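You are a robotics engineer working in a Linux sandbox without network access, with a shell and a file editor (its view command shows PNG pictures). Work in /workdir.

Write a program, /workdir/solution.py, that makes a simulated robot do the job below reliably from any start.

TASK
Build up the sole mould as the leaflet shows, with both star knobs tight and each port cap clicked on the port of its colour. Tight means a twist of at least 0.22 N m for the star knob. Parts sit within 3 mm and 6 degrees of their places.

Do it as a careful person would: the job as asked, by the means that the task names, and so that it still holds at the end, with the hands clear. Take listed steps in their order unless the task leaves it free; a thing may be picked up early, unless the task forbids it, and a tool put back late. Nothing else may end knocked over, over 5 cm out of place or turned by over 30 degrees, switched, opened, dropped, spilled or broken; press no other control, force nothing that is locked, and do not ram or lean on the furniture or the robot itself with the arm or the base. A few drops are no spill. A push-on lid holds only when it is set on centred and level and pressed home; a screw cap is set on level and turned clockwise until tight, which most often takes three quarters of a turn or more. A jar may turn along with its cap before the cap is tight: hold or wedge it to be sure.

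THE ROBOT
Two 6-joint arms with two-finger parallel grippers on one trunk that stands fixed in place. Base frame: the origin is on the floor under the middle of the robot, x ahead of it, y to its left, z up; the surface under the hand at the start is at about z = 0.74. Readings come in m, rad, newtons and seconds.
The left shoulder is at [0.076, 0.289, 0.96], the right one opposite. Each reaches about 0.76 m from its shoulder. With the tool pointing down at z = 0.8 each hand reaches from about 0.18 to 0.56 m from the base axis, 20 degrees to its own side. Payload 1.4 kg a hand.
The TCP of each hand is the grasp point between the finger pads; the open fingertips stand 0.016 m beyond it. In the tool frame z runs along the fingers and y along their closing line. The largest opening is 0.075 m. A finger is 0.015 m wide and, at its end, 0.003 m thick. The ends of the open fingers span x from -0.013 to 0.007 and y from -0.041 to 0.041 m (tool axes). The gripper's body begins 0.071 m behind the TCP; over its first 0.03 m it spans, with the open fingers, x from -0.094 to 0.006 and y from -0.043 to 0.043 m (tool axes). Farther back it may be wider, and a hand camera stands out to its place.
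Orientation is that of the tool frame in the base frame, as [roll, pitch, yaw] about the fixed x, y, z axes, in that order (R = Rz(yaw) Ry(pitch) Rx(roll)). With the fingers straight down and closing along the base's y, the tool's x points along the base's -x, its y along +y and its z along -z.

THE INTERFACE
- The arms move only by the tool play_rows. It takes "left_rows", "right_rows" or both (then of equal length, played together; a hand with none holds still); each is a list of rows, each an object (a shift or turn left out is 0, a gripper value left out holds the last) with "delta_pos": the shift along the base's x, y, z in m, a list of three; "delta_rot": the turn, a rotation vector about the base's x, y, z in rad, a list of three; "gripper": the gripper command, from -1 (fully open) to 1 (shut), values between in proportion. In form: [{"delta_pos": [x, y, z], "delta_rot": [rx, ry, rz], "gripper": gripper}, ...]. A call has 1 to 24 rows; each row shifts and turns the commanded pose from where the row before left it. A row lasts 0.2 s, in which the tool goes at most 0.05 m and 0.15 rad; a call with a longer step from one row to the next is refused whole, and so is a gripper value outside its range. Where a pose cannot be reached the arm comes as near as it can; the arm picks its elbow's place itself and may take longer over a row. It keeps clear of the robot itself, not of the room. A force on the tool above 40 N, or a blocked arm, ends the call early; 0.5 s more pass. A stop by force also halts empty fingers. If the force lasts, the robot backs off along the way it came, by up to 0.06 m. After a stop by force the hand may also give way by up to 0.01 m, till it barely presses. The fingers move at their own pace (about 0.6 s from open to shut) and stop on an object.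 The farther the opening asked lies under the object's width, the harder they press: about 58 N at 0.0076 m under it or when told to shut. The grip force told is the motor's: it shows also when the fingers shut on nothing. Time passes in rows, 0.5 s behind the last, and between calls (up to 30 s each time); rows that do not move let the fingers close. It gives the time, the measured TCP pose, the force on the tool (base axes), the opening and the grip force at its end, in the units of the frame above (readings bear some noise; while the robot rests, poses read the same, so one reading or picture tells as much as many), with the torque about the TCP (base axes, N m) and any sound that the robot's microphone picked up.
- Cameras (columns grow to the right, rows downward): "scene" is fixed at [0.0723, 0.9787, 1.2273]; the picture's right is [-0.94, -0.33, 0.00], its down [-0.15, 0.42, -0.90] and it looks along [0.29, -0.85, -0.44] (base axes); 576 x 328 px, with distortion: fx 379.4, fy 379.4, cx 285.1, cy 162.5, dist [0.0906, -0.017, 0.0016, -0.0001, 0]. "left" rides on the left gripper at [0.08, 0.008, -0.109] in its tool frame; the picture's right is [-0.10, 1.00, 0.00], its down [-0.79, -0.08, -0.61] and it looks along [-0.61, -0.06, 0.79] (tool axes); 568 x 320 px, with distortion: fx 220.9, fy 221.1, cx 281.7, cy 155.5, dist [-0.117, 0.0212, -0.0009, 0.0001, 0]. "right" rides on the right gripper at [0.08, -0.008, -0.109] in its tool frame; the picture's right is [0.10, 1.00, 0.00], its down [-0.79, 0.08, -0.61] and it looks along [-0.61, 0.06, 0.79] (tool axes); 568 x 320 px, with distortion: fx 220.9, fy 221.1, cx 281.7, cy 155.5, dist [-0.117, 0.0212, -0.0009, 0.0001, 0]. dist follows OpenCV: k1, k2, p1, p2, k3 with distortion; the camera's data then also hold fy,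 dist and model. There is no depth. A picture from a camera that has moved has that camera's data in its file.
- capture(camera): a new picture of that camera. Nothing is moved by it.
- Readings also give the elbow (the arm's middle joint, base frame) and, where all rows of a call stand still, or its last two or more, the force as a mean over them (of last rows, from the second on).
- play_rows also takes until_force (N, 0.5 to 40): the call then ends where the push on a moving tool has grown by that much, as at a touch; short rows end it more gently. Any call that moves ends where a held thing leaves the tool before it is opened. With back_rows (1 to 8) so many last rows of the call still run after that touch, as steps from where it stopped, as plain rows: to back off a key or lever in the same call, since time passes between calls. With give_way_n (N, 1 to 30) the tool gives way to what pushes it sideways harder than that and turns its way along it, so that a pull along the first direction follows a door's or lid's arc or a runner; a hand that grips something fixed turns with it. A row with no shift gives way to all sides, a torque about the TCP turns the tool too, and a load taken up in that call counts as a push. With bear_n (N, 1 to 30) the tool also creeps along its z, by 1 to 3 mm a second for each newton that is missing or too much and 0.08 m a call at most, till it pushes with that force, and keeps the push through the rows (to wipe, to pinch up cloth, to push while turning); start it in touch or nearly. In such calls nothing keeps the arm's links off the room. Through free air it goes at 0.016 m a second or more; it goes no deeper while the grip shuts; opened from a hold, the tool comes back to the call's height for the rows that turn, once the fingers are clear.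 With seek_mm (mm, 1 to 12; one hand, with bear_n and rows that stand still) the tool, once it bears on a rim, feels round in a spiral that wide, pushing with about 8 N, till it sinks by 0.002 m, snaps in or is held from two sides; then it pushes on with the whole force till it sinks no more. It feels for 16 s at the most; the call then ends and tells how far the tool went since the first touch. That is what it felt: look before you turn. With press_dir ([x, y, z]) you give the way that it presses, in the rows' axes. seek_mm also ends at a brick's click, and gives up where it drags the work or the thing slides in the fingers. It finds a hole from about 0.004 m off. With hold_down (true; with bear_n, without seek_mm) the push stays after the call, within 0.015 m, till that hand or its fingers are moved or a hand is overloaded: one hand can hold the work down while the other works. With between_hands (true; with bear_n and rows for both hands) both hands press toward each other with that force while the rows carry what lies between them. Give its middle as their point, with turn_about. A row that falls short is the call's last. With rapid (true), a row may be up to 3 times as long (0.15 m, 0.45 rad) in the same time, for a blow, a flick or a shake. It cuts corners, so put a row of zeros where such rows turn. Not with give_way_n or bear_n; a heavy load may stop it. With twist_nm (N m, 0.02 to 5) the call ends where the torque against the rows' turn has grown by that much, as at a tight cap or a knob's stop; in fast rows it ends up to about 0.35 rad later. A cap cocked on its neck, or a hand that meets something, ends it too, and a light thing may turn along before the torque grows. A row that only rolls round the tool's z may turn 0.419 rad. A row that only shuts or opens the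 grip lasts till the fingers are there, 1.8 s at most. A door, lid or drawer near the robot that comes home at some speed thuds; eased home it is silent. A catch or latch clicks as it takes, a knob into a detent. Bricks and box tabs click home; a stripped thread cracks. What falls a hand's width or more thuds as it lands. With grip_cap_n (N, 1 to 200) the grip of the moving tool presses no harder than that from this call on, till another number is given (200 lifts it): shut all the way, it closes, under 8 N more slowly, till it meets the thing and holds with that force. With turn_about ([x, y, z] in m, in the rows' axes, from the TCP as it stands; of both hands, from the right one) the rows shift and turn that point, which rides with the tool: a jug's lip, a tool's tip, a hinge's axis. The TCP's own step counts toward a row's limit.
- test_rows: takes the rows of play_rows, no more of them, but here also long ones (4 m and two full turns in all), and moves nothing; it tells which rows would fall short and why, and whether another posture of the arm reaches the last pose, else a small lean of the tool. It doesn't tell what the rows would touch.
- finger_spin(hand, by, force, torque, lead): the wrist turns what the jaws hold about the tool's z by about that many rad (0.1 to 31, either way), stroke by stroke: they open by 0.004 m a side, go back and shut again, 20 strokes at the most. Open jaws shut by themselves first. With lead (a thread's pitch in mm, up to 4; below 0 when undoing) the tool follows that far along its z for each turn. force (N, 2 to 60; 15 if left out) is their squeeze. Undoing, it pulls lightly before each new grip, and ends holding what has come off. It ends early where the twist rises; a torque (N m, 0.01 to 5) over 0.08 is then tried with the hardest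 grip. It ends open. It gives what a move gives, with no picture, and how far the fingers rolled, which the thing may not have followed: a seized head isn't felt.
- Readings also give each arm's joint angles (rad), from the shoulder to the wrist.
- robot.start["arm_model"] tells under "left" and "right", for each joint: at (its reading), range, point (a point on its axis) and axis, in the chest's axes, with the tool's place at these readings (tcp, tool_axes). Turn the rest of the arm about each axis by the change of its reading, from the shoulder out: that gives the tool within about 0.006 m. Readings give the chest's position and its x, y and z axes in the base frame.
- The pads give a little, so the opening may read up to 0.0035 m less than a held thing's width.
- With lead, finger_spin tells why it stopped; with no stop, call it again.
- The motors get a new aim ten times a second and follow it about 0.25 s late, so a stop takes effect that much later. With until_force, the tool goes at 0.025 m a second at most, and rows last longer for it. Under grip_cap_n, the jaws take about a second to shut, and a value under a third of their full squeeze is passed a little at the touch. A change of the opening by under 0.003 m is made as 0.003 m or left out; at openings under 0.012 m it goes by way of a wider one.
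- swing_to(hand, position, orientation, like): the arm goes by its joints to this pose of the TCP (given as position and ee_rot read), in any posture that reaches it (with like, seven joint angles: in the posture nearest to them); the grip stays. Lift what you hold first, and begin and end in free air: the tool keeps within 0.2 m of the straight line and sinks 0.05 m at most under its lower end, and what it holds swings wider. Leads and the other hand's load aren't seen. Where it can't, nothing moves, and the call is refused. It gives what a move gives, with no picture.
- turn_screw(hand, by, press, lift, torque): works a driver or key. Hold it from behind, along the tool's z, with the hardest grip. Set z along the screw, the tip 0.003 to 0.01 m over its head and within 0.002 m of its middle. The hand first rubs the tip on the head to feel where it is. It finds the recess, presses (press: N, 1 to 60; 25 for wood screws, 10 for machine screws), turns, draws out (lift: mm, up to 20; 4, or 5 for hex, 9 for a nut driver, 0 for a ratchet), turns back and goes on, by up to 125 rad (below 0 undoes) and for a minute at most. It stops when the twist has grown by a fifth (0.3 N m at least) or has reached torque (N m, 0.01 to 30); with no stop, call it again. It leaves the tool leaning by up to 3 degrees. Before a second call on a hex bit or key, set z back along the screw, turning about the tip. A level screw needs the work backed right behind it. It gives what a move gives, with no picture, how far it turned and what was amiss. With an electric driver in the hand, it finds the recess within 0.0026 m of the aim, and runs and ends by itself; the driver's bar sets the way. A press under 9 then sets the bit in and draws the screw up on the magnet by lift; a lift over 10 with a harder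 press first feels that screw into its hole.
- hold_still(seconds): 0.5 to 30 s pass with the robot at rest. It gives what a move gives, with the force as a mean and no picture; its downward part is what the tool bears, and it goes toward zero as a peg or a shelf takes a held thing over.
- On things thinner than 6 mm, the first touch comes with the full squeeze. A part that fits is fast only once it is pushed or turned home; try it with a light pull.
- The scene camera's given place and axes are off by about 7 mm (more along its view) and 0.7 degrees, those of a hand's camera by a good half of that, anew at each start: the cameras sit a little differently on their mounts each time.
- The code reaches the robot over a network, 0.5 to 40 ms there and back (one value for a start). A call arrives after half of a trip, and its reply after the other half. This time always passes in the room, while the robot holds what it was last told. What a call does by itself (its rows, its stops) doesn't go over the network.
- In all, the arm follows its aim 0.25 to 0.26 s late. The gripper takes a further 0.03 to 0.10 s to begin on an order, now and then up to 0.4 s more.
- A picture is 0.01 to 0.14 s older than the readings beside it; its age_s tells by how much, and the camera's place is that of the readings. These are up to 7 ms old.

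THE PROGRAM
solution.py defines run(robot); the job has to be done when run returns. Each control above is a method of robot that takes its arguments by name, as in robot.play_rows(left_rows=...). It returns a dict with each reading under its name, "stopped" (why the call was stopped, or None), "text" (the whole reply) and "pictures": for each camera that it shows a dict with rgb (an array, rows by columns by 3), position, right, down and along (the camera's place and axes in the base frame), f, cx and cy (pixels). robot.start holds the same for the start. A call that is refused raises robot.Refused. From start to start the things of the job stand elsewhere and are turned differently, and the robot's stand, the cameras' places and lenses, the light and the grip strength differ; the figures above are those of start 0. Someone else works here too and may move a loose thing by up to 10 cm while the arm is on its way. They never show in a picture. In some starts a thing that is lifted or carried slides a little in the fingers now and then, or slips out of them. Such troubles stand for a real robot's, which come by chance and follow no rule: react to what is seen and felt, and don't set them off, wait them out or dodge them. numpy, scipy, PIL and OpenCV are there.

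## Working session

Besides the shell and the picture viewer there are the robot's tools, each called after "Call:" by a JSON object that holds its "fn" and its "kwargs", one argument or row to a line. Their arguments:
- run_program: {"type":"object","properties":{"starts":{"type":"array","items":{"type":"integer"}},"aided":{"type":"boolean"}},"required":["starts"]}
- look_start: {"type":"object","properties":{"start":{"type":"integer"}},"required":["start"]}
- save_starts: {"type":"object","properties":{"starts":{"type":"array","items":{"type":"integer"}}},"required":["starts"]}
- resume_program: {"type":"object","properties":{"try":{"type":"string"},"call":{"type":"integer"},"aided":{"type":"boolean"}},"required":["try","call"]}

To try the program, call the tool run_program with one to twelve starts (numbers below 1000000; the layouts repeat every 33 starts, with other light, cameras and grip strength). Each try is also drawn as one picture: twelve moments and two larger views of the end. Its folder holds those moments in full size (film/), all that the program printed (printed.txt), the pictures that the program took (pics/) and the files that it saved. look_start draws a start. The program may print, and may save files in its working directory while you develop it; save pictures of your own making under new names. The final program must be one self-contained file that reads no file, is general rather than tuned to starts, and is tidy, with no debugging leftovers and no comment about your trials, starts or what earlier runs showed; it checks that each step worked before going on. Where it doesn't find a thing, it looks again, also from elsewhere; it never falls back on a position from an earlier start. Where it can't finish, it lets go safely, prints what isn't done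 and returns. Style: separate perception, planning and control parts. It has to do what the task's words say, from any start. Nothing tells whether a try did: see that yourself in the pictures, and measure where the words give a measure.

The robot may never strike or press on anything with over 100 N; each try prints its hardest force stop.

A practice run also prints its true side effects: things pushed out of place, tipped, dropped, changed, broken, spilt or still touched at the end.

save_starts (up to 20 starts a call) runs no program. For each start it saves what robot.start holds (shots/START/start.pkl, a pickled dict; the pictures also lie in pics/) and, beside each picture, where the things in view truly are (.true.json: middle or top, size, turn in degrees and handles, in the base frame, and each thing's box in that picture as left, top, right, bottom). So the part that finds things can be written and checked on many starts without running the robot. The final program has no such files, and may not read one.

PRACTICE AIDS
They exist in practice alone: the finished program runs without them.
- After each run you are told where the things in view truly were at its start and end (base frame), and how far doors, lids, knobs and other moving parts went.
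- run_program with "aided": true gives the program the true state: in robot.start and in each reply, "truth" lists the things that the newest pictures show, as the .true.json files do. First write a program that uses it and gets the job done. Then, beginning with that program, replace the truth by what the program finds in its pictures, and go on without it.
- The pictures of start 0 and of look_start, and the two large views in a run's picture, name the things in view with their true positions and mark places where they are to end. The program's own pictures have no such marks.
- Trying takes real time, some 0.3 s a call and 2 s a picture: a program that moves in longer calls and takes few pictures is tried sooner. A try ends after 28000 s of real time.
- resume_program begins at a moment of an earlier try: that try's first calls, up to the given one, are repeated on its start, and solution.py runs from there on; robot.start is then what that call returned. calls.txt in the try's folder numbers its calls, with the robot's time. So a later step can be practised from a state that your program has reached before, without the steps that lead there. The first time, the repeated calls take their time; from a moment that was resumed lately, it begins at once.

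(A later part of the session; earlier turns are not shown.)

```bash
cd /workdir && ls && wc -l src/*.py && cat solution.py && tail -c 6000 runs/023_start0/log.txt
```

```text
__pycache__
b0.pkl
b1_1.pkl
b1_2.2.pkl
base_rect.png
build.sh
cal_008_start15.pkl
cal_008_start18.pkl
cal_008_start5.pkl
dev.py
devrun.py
ef.py
geo.py
kin.py
kv.py
m1.py
m10.py
m11.py
m12.py
m13.py
m14.py
m15.py
m16.py
m2.py
m3.py
m4.py
m5.py
m6.py
m7.py
m8.py
m9.py
mont.py
pics
plt.py
rt.py
runs
shots
sol.py
solution.py
src
src_old1
start0
sub.py
t1.py
t2.py
t3.py
t4.py
t5.py
u1.py
u2.py
u3.py
u4.py
up.py
v
w1.py
w2.py
w3.py
w4.py
w5.py
w6.py
w7.py
w8.py
w9.py
   159 src/a_geometry.py
   178 src/b_robot.py
   209 src/c_mould.py
   340 src/d_vision.py
   519 src/e_scene.py
   288 src/f_planning.py
   160 src/g_control.py
   301 src/h_job.py
  2154 total
import sys; sys.path.insert(0,'/workdir')
from devrun import *
def run(robot):
    job=DevJob(robot,('022_start0',739))
    def f():
        st=STEPS[14]; part=job.choose(st); scene=job.scene
        while True:
            job.locate(part); route=Route(Planner(scene,part),part,scene.base@st.seat); hand,T,grasp=route.pick(); job.note(hand,route.total)
            job.take(part,hand,T,grasp); at,T=route.put(hand,part.grasp)
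            if at: break
            job.set_down(part,T)
        seat=st.seat@inv(route.seat)@T; arm=job.arms[hand]
        job.travel(hand,shift(z=.03)@scene.base@seat@part.grasp.tool); job.check_grasp(part)
        arm.line(shift(z=.016)@scene.base@seat@part.grasp.tool,5*MM); T=job.check_grasp(part)@seat
        arm.settle(shift(z=.0105)@T@part.grasp.tool,.4*MM,4)
        h=arm.lower(T@part.grasp.tool,apply(T,part.kind.middle),lambda h:4); job.note('h',h,arm.posture*100); job.truly('knob')
        for k in range(3):
            r=arm.sweep([T@shift(z=h-.002)@turn(2,-(3*k+j)*.135)@part.grasp.tool for j in (1,2,3)],3.)
            job.note(r,show(difference(job.held_pose(part),T)),arm.exerts(T[:3,3])*[1,1,1,100,100,100]); job.truly('knob')
        job.let_go(part); job.truly('knob')
        hand,tools=Planner(scene,part).stroke(part.kind,scene.base@st.seat); arm=job.arms[hand]; job.note(hand,len(tools),np.arccos(-tools[0][2,2]))
        job.travel(hand,shift(z=.04)@scene.base@st.seat@tools[0],.05); S=job.look(hand).base@st.seat; h=.007
        for k in range(14):
            arm.line(S@shift(z=h+.003)@tools[0]); arm.settle(S@shift(z=h)@tools[0],.7*MM); arm.close(15); z0=(inv(S)@arm.tool@inv(tools[0]))[2,3]
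            for j in range(1,len(tools),7):
                r=arm.sweep([S@shift(z=h-.001)@t for t in tools[j:j+7]],2.,twist_nm=.25)
                d=inv(S)@arm.tool@inv(tools[j:j+7][-1]); job.note(k,j,r,show(to_twist(d)),None if r else arm.exerts(S[:3,3])[[2,5]]*[1,100],arm.reply[hand+'_moment'][2],arm.width)
                if r: break
            job.truly('knob')
            if r: break
            h=max(0,h+(d[2,3]-z0)); arm.bear(arm.tool); arm.open(.05); arm.follow([arm.posture_for(S@shift(z=h+.003)@t) for t in tools[::-1]])
        job.snap()
    guarded(job,f)
.4 -0.1] -2.9 
[764]     lower 2 N [ 0.5  1.9  6.5  0.8 -0.3  0. ] -0.4 
[765]     lower 2 N [ 0.2  2.3  7.   0.9 -0.3  0.1] -2.3 
[766]     lower 4 N [ 0.9  1.7  6.5  0.8 -0.2  0.1] -5.0 
[766] h 0.006485380640520955 [ 99.8 102.9  85.7 112.    5.   58.2]
[767]   TRUE knob [-112.6    1.7   61. ] z [48. 74.] tilt 2 yaw 144.0 {'size': [0.034, 0.034, 0.025]}
[768] None [  0.9   0.3   5.7   0.2  -0.7 -22.6] [   8.7   14.3   -0.3 -396.   252.    -0.9]
[769]   TRUE knob [-113.2   -0.1   60. ] z [47. 72.] tilt 0 yaw 122.0 {'size': [0.034, 0.034, 0.025]}
[770] None [  1.9  -0.7   6.2   0.1  -0.9 -46. ] [   3.2    5.2   -2.4 -138.9  102.9   -2.3]
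[771]   TRUE knob [-113.2   -0.1   60. ] z [47. 72.] tilt 0 yaw 99.0 {'size': [0.034, 0.034, 0.025]}
[772] None [  2.2  -1.    6.   -0.1  -0.8 -69.5] [  -6.7  -11.7   -6.   341.1 -176.4   -7.5]
[773]   TRUE knob [-113.2   -0.1   60. ] z [47. 72.] tilt 0 yaw 75.0 {'size': [0.034, 0.034, 0.025]}
[777]   TRUE knob [-113.2   -0.1   60. ] z [47. 72.] tilt 0 yaw 75.0 {'size': [0.034, 0.034, 0.025]}
[777] left 31 0.0
[786] 0 1 None [-0.3 -0.1  6.3 -0.2 -0.1  0.7] [ -1.9 -26.4] 0.07 0.0324
[787] 0 8 None [-0.7 -0.5  5.9 -0.2  0.5  0.9] [ -2.1 -13.1] 0.07 0.0324
[788] 0 15 None [-0.8 -0.5  5.9 -0.   0.5  0.7] [ -2.4 -22.1] 0.1 0.0324
[789] 0 22 None [-1.4 -0.3  5.6  0.1  0.5  0.4] [ -2.2 -21.8] 0.05 0.0324
[790] 0 29 None [-0.5  0.2  5.7  0.4  0.2  0.9] [ -2.3 -43.6] 0.08 0.0324
[791]   TRUE knob [-113.2   -0.1   59. ] z [46. 71.] tilt 0 yaw -156.0 {'size': [0.034, 0.034, 0.025]}
[799] 1 1 None [-0.7 -0.1  7.3 -0.1  0.   0.8] [ -3.3 -22.1] 0.09 0.0329
[800] 1 8 None [-1.4 -0.6  7.3 -0.1  0.3  0.4] [-3.5 -5.1] 0.07 0.0329
[801] 1 15 None [-0.4  0.1  7.1 -0.2  0.2  0.6] [-3.5 -8.1] 0.09 0.0329
[802] 1 22 None [-1.  -0.2  6.8 -0.1  0.3  0.5] [ -3.8 -10.8] 0.02 0.0329
[803] 1 29 None [-0.1  0.5  6.4 -0.1  0.   0.4] [-3.2 -3.2] 0.08 0.0329
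[804]   TRUE knob [-113.2   -0.1   58. ] z [46. 71.] tilt 0 yaw -28.0 {'size': [0.034, 0.034, 0.025]}
[814] 2 1 None [-0.5 -0.   3.2  0.1  0.3  0.5] [-1.8 -4.9] 0.09 0.0329
[815] 2 8 None [-0.8 -0.4  3.3  0.1  0.1  0.4] [-1.9 -5.2] 0.12 0.0329
[816] 2 15 None [-0.8 -0.2  2.8  0.3  0.2  0.3] [ -1.9 -17.4] 0.07 0.0329
[817] 2 22 None [-1.3 -0.4  3.2  0.2  0.3  0.5] [ -2.1 -27.6] 0.08 0.0329
[818] 2 29 None [-0.5  0.4  2.8  0.3  0.1  0.2] [ -1.6 -16.9] 0.09 0.0329
[819]   TRUE knob [-113.2   -0.1   57. ] z [45. 70.] tilt 0 yaw 101.0 {'size': [0.034, 0.034, 0.025]}
[828] 3 1 None [-1.2 -0.3  2.8 -0.4  0.4  0.4] [ -1.8 -15.4] 0.09 0.0324
[829] 3 8 None [-1.5  0.2  2.7 -0.1  0.4  0.4] [-2.  -6.1] 0.04 0.0324
[830] 3 15 None [-1.1  0.3  2.4  0.2  0.5  0.7] [ -2.4 -23.6] 0.08 0.0324
[831] 3 22 None [-0.5  0.2  2.2 -0.1  0.2  0.6] [ -1.9 -11.7] 0.06 0.0324
[832] 3 29 None [ 0.5  0.5  2.3 -0.1 -0.2  0.7] [-1.5 -8.8] 0.06 0.0324
[833]   TRUE knob [-113.2   -0.1   57. ] z [44. 69.] tilt 0 yaw -130.0 {'size': [0.034, 0.034, 0.025]}
[842] 4 1 None [-0.7 -0.3  3.3 -0.2  0.3  0.5] [ -3.3 -11.3] 0.05 0.0328
[843] 4 8 None [-0.8 -0.4  2.9 -0.1  0.4  0.5] [-3.1 -7.7] 0.11 0.0328
[844] 4 15 None [-0.6  0.1  3.1  0.3  0.7  0.5] [ -4.1 -31.5] 0.07 0.0328
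[845] 4 22 None [-0.9  0.1  2.9  0.4  0.4  0.6] [ -4.1 -42.3] 0.07 0.0328
[846] 4 29 None [-0.3  0.3  2.5  0.4  0.3  0.5] [ -3.7 -33.8] 0.08 0.0328
[847]   TRUE knob [-113.2   -0.1   56. ] z [43. 68.] tilt 0 yaw -2.0 {'size': [0.034, 0.034, 0.025]}
[855] 5 1 None [-1.4  0.1  0.6 -0.3  0.2  0.5] [ -2. -23.] 0.05 0.0331
[856] 5 8 None [-1.3  0.1  0.7 -0.1  0.6  0.6] [-2.5 -9.1] 0.04 0.0331
[857] 5 15 None [-1.2  0.   0.8  0.2  0.5  0.3] [ -3.  -17.4] 0.12 0.0331
[858] 5 22 None [-1.1 -0.2  0.3  0.3  0.1  0.3] [ -2.5 -25.1] 0.07 0.0331
[859] 5 29 None [-0.2  0.3  0.2  0.1 -0.4 -0. ] [-1.9  0.7] 0.08 0.0331
[860]   TRUE knob [-113.2   -0.1   55. ] z [42. 67.] tilt 0 yaw 126.0 {'size': [0.034, 0.034, 0.025]}
[868] 6 1 None [-0.5  0.2  0.2 -0.3  0.4  0.5] [ -2.6 -10.5] 0.08 0.0328
[869] 6 8 None [-0.8 -0.5 -0.  -0.5  0.4  0.7] [ -2.4 -11.7] 0.06 0.0328
[870] 6 15 None [-0.9 -0.9  0.3 -0.3  0.5  0.4] [ -3.1 -10. ] 0.08 0.0328
[871] 6 22 None [-0.7  0.2 -0.3 -0.2  0.5  0.2] [-2.9  2.2] 0.04 0.0328
[872] 6 29 None [-1.1  0.  -0.5  0.1  0.  -0.1] [-2.5  0.3] 0.12 0.0328
[873]   TRUE knob [-113.2   -0.1   54. ] z [42. 67.] tilt 0 yaw -105.0 {'size': [0.034, 0.034, 0.025]}
[883] 7 1 None [ 0.1  0.8 -1.6  0.1  0.2  0.6] [ -1.6 -10.4] 0.09 0.0324
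[884] 7 8 None [-0.2 -0.6 -1.9 -0.2  0.   0.4] [-1.4 -6.9] 0.08 0.0324
[885] 7 15 None [-0.6 -0.8 -1.7 -0.5  0.4  0.7] [-1.6 -7. ] 0.05 0.0324
[886] 7 22 None [-1.7 -0.5 -1.7 -0.4  0.2 -0.1] [-1.4 17.8] 0.07 0.0324
[887] 7 29 None [-0.8  0.3 -2.3 -0.3  0.5  0.5] [-1.1  0.4] 0.08 0.0324
[888]   TRUE knob [-113.2   -0.1   53. ] z [41. 66.] tilt 0 yaw 23.0 {'size': [0.034, 0.034, 0.025]}
[898] 8 1 None [-0.8 -0.2 -0.9 -0.1 -0.1  0.6] [ -1.8 -24. ] 0.09 0.0329
[899] 8 8 None [-1.2 -0.6 -1.  -0.4 -0.2  0.4] [-1.5 -7.5] 0.06 0.0329
[900] 8 15 None [-1.3 -0.9 -1.  -0.4  0.2  0.6] [-2. -5.] 0.1 0.0329
[901] 8 22 None [-1.6 -0.4 -1.5 -0.4  0.   0.4] [-1.4  6.6] 0.07 0.0329
[902] 8 29 None [-0.8  0.4 -1.7  0.1  0.2  0.6] [ -1.7 -20. ] 0.08 0.0329
[903]   TRUE knob [-113.2   -0.1   52. ] z [40. 65.] tilt 0 yaw 151.0 {'size': [0.034, 0.034, 0.025]}
[912] 9 1 None [-0.7  0.1 -1.  -0.3  0.3  1.2] [ -1.6 -33.5] 0.2 0.0329
[913] 9 8 None [-1.4  0.1 -1.  -0.   0.5  1.1] [ -2.1 -16.1] 0.16 0.0329
[914] 9 15 None [-1.2 -0.4 -1.2 -0.3  0.6  1.3] [ -2.2 -25.8] 0.15 0.0329
[915] 9 22 None [-0.   0.4 -2.1 -0.3  0.4  2.1] [ -1.3 -37.6] 0.33 0.0329
[916] 9 29 None [-1.5  0.3 -2.6 -0.1  0.7  2.2] [ -1.1 -53.5] 0.37 0.0328
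[917]   TRUE knob [-113.2   -0.1   52. ] z [39. 64.] tilt 0 yaw -30.0 {'size': [0.034, 0.034, 0.025]}
[927] 10 1 stopped in row 3 (left hand): the torque grew by the amount asked; the commanded pose is now the measured one [-0.4  0.1 -1.5  0.3  0.3 38.3] None -0.03 0.0326
[928]   TRUE knob [-113.2   -0.1   52. ] z [39. 64.] tilt 0 yaw -29.0 {'size': [0.034, 0.034, 0.025]}
[928] snap
```

```bash
cd /workdir && ls runs/023_start0 runs/023_start0/* | head -60; cat src/h_job.py
```

```text
runs/023_start0/calls.txt
runs/023_start0/film.png
runs/023_start0/kept.pkl
runs/023_start0/log.txt
runs/023_start0/printed.txt
runs/023_start0/scene.pkl
runs/023_start0/snap928.pkl
runs/023_start0/solution.py
runs/023_start0/texts.txt

runs/023_start0:
calls.txt
film
film.png
kept.pkl
log.txt
pics
printed.txt
scene.pkl
snap928.pkl
solution.py
texts.txt

runs/023_start0/film:
00_798s.png
01_885s.png
02_933s.png
03_934s.png
04_937s.png
05_960s.png
06_1003s.png
07_1047s.png
08_1089s.png
09_1112s.png
10_1159s.png
11_1174s.png

runs/023_start0/pics:
791_scene.json
791_scene.png
793_left.json
793_left.png
796_left.json
796_left.png
799_right.json
799_right.png
805_right.json
805_right.png
807_right.json
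807_right.png
809_right.json
809_right.png
819_scene.json
819_scene.png
821_scene.json
821_scene.png
823_scene.json
823_scene.png
825_scene.json
825_scene.png


# ======================================================================================
# The job
# ======================================================================================

# Tool poses (x, y, z, yaw, tilt) from which each hand surveys the table; the last one is its place of rest.
SURVEY = {
    'right': [(.30, -.22, .90, 0, -15), (.38, -.22, .90, 0, -10), (.46, -.22, .90, 0, 0), (.54, -.20, .90, 0, 18),
              (.48, -.05, .90, 0, 18), (.39, -.05, .90, 0, 0), (.31, -.04, .90, 0, -15), (.32, .07, .94, 30, 12),
              (.40, .04, .92, 100, 10), (.33, .0, .95, 110, 0), (.42, -.12, .92, 90, -10), (.40, -.16, .90, -80, -10),
              (.30, -.44, .95, -30, 0)],
    'left': [(.30, .14, .93, 0, -15), (.40, .14, .93, 0, -3), (.50, .14, .92, 0, 15), (.42, .08, .92, 60, -5),
             (.51, .30, .92, 0, 10), (.40, .30, .96, 0, -4), (.30, .32, .93, 0, -15), (.38, .30, .92, 80, -10),
             (.30, .50, .93, 0, -10), (.39, .50, .93, 0, 0), (.48, .50, .92, 0, 15), (.42, .42, .92, -70, -5),
             (.34, .30, .93, -60, -10), (.28, .52, .95, 35, 0)],
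}
# Where a part is aimed, relative to its seat, in one try after another.
AIMS = np.vstack([np.zeros((2, 2)), circle(0, 0, 1.8, 6)[[0, 3, 1, 4, 2, 5]], circle(0, 0, 3.2, 8)[[0, 4, 2, 6, 1, 5, 3, 7]]]) * MM
GRAVITY = 9.81


def survey_pose(x, y, z, yaw, tilt):
    return tool_pose((x, y, z), yaw * DEG, tilt * DEG)


def show(d):
    return (d * [1e3, 1e3, 1e3, 57.3, 57.3, 57.3]).round(1)


class Missed(Trouble):
    """The part is not where the fingers went for it."""


class Job:
    def __init__(self, robot):
        start = robot.start
        calibration = Calibration({hand: Linkage(hand, start['chest position']) for hand in HANDS},
                                  {hand: inv(read_pose(start, hand)) @ picture_pose(start['pictures'][hand]) for hand in HANDS})
        self.scene = Scene(calibration, [step.kind for step in STEPS])
        self.arms = {hand: Arm(robot, hand, calibration) for hand in HANDS}
        self.working = None

    def note(self, *words):
        print(*words)

    def keep(self, *things):
        pass

    # ---- getting about and looking -----------------------------------------------------------

    def survey(self):
        """Pictures the whole table, calibrates the arms from those pictures and finds the parts."""
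        views = []
        self.arms['right'].follow([self.arms['right'].linkage.angles(survey_pose(*SURVEY['right'][-1]))])
        for hand, arm in self.arms.items():
            for place in SURVEY[hand]:
                arm.follow([arm.linkage.angles(survey_pose(*place))])
                views.append(arm.look())
        self.scene.calibrate(views)
        self.scene.search(views)
        self.keep('survey', None, views, None)
        for part in self.scene.parts:
            if part.missing:
                self.note('missing', part.name)
                self.follow_hints(part)

    def travel(self, hand, T, opening=None):
        """Takes an arm to a pose over everything, after the other arm has gone to rest."""
        if self.working not in (None, hand):
            self.rest()
        self.working, arm, part = hand, self.arms[hand], self.held_by(hand)
        points = [gripper_skin(round(width, 3)) for width in (arm.width, opening) if width is not None]
        if part:
            radius, corners = part.kind.radius, part.kind.corners
            inner = grid_points(-radius, radius, -radius, radius, .012, corners[:, 2].min())
            points.append(apply(part.grasp.held, np.vstack([corners, inner[part.kind.shape.solids.distance(inner) < 8 * MM]])))
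        up, onward = Planner(self.scene).way(hand, arm.posture, arm.posture_for(T), np.vstack(points))
        if opening is not None and opening > arm.width + 3 * MM and up:
            arm.follow(up)
            up = []
        arm.follow(up + onward, .6 if part else 1., opening)

    def held_by(self, hand):
        return next((part for part in self.scene.parts if part.hand == hand), None)

    def rest(self):
        if self.working:
            self.travel(self.working, survey_pose(*SURVEY[self.working][-1]))
        self.working = None

    def look(self, hand):
        view, part = self.arms[hand].look(), self.held_by(hand)
        self.scene.locate([view])
        view.base = self.scene.follow(view, part.kind.shape.solids.placed(view.tool @ part.grasp.held, 2 * MM) if part else Solids([]))
        return view

    def close_views(self, point, count, distance, before=(), axis=np.zeros(3)):
        """Adds to some pictures of a place more from near by and from other sides, by choice along an axis."""
        options, views = Planner(self.scene).viewpoints(point, distance), list(before)

        def cost(option):
            strain, hand, T, way = option
            alike = sum(3 * max(0, 1 - norm(way - unit(view.camera[:3, 3] - point))) for view in views)
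            return (strain + alike + (np.arccos(way[2]) / DEG - 38) ** 2 / 300 + .5 * (hand != self.working) - 4 * abs(way @ axis)
                    + .1 * norm(self.scene.calibration.angles(hand, T) - self.arms[hand].posture))

        for _ in range(count if options else 0):
            _, hand, T, _ = min(options, key=cost)
            self.travel(hand, T, OPEN)
            views.append(self.look(hand))
        self.scene.locate(views)
        return views

    def overview(self):
        views = []
        for hand in sorted(HANDS, key=lambda hand: hand != self.working):
            for place in SURVEY[hand]:
                self.travel(hand, survey_pose(*place), OPEN)
                views.append(self.look(hand))
        self.scene.locate(views)
        return views

    # ---- finding a part ------------------------------------------------------------------------

    def inspect(self, part, spot, yaw=None):
        """Looks closely for a part at a spot, and takes its pose from there. Tells whether it is there."""
        kind, scene, expected, views, axis = part.kind, self.scene, part.pose, [], np.zeros(3)
        for count in (2, 1, 1):
            views = self.close_views(spot, count, max(.175, 2 * kind.radius), views, axis)
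            finds = [scene.examine(views, part, spot, yaw if kind.symmetry == 1 else None, Relief(scene.fixtures()))]
            if expected is not None:
                finds.append(scene.confirm(views, part, expected, doubt_about(expected, kind.middle, (2, 2, .5), (1, 1, 2))))
            finds = [find for find in finds if find and not scene.taken(kind, find.pose, part)]
            find = max(finds, key=lambda find: find.score, default=None)
            self.note('  inspect', part.name, [f'{f.share:.2f}' for f in finds], find and
                      f'paint {find.paint:.2f} ends {find.ends:.1f} lean {lean_of(find.pose) / DEG:.0f} {(apply(find.pose, kind.middle) - spot) * 1e3}')
            self.keep('inspect', part.name, views, find.pose if find else shift(*spot))
            if not find or not kind.accepts(find, -.15) or kind.accepts(find, .05) and (not kind.ends or find.ends > .7):
                break
            axis = find.pose[:3, 2] * bool(kind.ends)
        part.pose = None
        if find and kind.accepts(find):
            part.lay(find.pose)
        for other in list(scene.gone(views)):
            if other is not part:
                self.note('  gone', other.name)
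                other.pose = None
        return part.loose

    def follow_hints(self, part):
        hints = self.scene.hints.get(part.name, [])
        while hints:
            if self.inspect(part, *hints.pop(0)):
                return True
        return False

    def locate(self, part):
        """Finds where a part lies now: where it was last, or near there, or anywhere on the table."""
        scene = self.scene

        def check():
            return part.loose and self.inspect(part, part.spot, yaw_of(part.pose)) or self.follow_hints(part)

        if check():
            return
        for distance in (.22, .28) if part.spot is not None else ():
            (x, y, _), reach = part.spot, .65 * distance
            views = self.close_views(part.spot, 4, distance)
            self.keep('near', part.name, views, shift(*part.spot))
            scene.search(views, (x - reach, x + reach, y - reach, y + reach), part)
            if check():
                return
        for _ in range(2):
            views = self.overview()
            self.keep('overview', part.name, views, None)
            scene.search(views, wanted=part)
            if check():
                return
        raise Trouble(f'the {part.name} is not to be seen')

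    # ---- taking and setting down -----------------------------------------------------------------

    def take(self, part, hand, T, grasp):
        arm, kind = self.arms[hand], part.kind
        self.travel(hand, shift(z=HOVER) @ T @ grasp.tool, opening_for(grasp.width))
        view = self.look(hand)
        find = self.scene.confirm([view], part, T, doubt_about(T, kind.middle, (1, 1, .3), (.3, .3, 1)))
        self.note('  before', f'{find.share:.2f} paint {find.paint:.2f}', show(difference(find.pose, T)))
        self.keep('before', part.name, [view], find.pose)
        if not kind.accepts(find, -.12):
            raise Missed(f'the {part.name} is no longer there')
        goal = find.pose @ grasp.tool
        arm.line(shift(z=14 * MM) @ goal)
        arm.line(shift(z=3 * MM) @ goal, 5 * MM)
        arm.settle(goal, .7 * MM)
        self.note('  at grasp', show(difference(goal, arm.tool)))
        held = inv(arm.tool) @ find.pose
        if norm(difference(goal, arm.tool)[:3]) > 4 * MM or not -6 * MM < arm.close() - grasp.width < 5 * MM:
            self.note('  missed', arm.width)
            arm.open(opening_for(grasp.width))
            arm.line(shift(z=HOVER) @ goal)
            raise Missed(f'the fingers missed the {part.name}')
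        self.note('  width', arm.width, grasp.width)
        part.hand, part.grasp = hand, grasp._replace(tool=inv(shift(y=-(held @ grasp.contact)[1, 3]) @ held))
        arm.hold(kind.mass)
        arm.bear(shift(z=HOVER) @ arm.tool, -kind.mass * GRAVITY, stride=8 * MM)
        self.check_grasp(part, (1, .5, .5), (1.5, 2, 3))

    def check_grasp(self, part, mm=(.5, .3, .5), degrees=(.5, 1, 1)):
        """Looks how a part sits between the fingers. Gives the base's pose as the same picture shows it."""
        view = self.look(part.hand)
        find = self.scene.in_hand(view, part, spread(np.array(mm), np.array(degrees)))
        self.note('  in hand', f'{find.share:.2f} p{find.paint:.2f} e{find.ends:.1f}', show(difference(find.pose @ part.grasp.contact, shift(*part.grasp.touch))),
                  'base', None if view.base is None else show(difference(view.base, self.scene.base)))
        self.keep('hand', part.name, [view], view.tool @ find.pose)
        part.grasp = part.grasp._replace(tool=inv(find.pose))
        return self.scene.base if view.base is None else view.base

    def held_pose(self, part):
        return self.arms[part.hand].tool @ part.grasp.held

    def let_go(self, part):
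        """Takes the strain out of the arm, opens the fingers and lifts them clear."""
        arm = self.arms[part.hand]
        arm.bear(arm.tool, part.kind.mass * GRAVITY)
        part.lay(self.held_pose(part))
        part.hand = None
        arm.open(part.grasp.width + 14 * MM)
        arm.line(shift(z=HOVER) @ arm.tool, 10 * MM)

    def set_down(self, part, T):
        arm, kind = self.arms[part.hand], part.kind
        self.travel(part.hand, shift(z=25 * MM) @ T @ part.grasp.tool)
        self.check_grasp(part)
        arm.line(shift(z=7 * MM) @ T @ part.grasp.tool)
        arm.lower(T @ part.grasp.tool, apply(T, kind.middle), lambda height: 0)
        self.let_go(part)
        pitch = min(kind.rests, key=lambda pitch: abs(pitch - lean_of(T)))
        part.lay(kind.resting(*part.spot[:2], apply(T, kind.corners)[:, 2].min(),
                              np.arctan2(-T[1, 2], -T[0, 2]) if np.sin(pitch) > .1 else yaw_of(T), pitch))

    # ---- fitting a part ----------------------------------------------------------------------------

    def insert(self, part, step, seat):
        """Brings a held part onto its seat, given in the base's frame. Tells whether it went there."""
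        arm, scene, heavy = self.arms[part.hand], self.scene, part.kind.mass > 0
        self.travel(part.hand, shift(z=step.entry + 22 * MM) @ scene.base @ seat @ part.grasp.tool)
        self.check_grasp(part)
        for aim in AIMS:
            arm.line(shift(z=step.entry + 8 * MM) @ scene.base @ seat @ part.grasp.tool, 5 * MM)
            T = shift(*aim) @ self.check_grasp(part) @ seat
            arm.settle(shift(z=step.entry + 2.5 * MM) @ T @ part.grasp.tool, .4 * MM, 4)
            self.note('  over seat', show(difference(self.held_pose(part), shift(z=step.entry) @ T)))
            height = arm.lower(T @ part.grasp.tool, apply(T, part.kind.middle),
                               lambda height: 0 if height < 0 else 12 if heavy and MM < height < step.engaged else 4, step.release or -np.inf)
            if height < (3 * MM if heavy else step.engaged):
                return True
            arm.bear(shift(z=step.entry + 5 * MM) @ T @ part.grasp.tool, stride=5 * MM)
        return False

    def check_seat(self, part, step, seat):
        view = self.look(self.working)
        find, height = self.scene.on_seat(view, part, seat, step.entry + 4 * MM)
        self.note('  on seat', f'{find.share:.2f} paint {find.paint:.2f} ends {find.ends:.1f} height {height * 1e3:.1f}')
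        self.keep('seated', part.name, [view], find.pose)
        part.seat = seat
        return True

    def choose(self, step):
        """Of several like parts, the one that lies as far to the left as this seat does among theirs."""
        parts = [p for p in self.scene.parts if p.name == step.kind and p.seat is None]
        seats = sorted([s for s in STEPS if s.kind == step.kind][-len(parts):], key=lambda s: (self.scene.base @ s.seat)[1, 3])
        parts.sort(key=lambda p: 0 if p.spot is None else p.spot[1])
        return next(part for part, other in zip(parts, seats) if other is step)

    def install(self, step):
        part, scene = self.choose(step), self.scene
        for _ in range(10):
            try:
                self.locate(part)
                route = Route(Planner(scene, part), part, scene.base @ shift(z=step.release) @ step.seat)
                hand, T, grasp = route.pick()
                self.note(part.name, hand, f'cost {route.total:.1f} tilt {np.arccos(-(T @ grasp.tool)[2, 2]) / DEG:.0f} touch {grasp.touch * 1e3}')
                self.take(part, hand, T, grasp)
                at_seat, T = route.put(hand, part.grasp)
                seat = step.seat @ inv(route.seat) @ T
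                if at_seat and self.insert(part, step, seat):
                    self.let_go(part)
                    if self.check_seat(part, step, seat):
                        return
                else:
                    self.set_down(part, route.put(hand, part.grasp, False)[1] if at_seat else T)
            except Missed as trouble:
                self.note(trouble)
            except Dropped as trouble:
                self.note(trouble)
                part.spot, part.pose, part.hand = apply(self.held_pose(part), part.kind.middle), None, None
                part.spot[2] = scene.relief().at(part.spot) + .01
                self.arms[self.working].hold(None)
        raise Trouble(f'the {part.name} does not go onto its seat')
```

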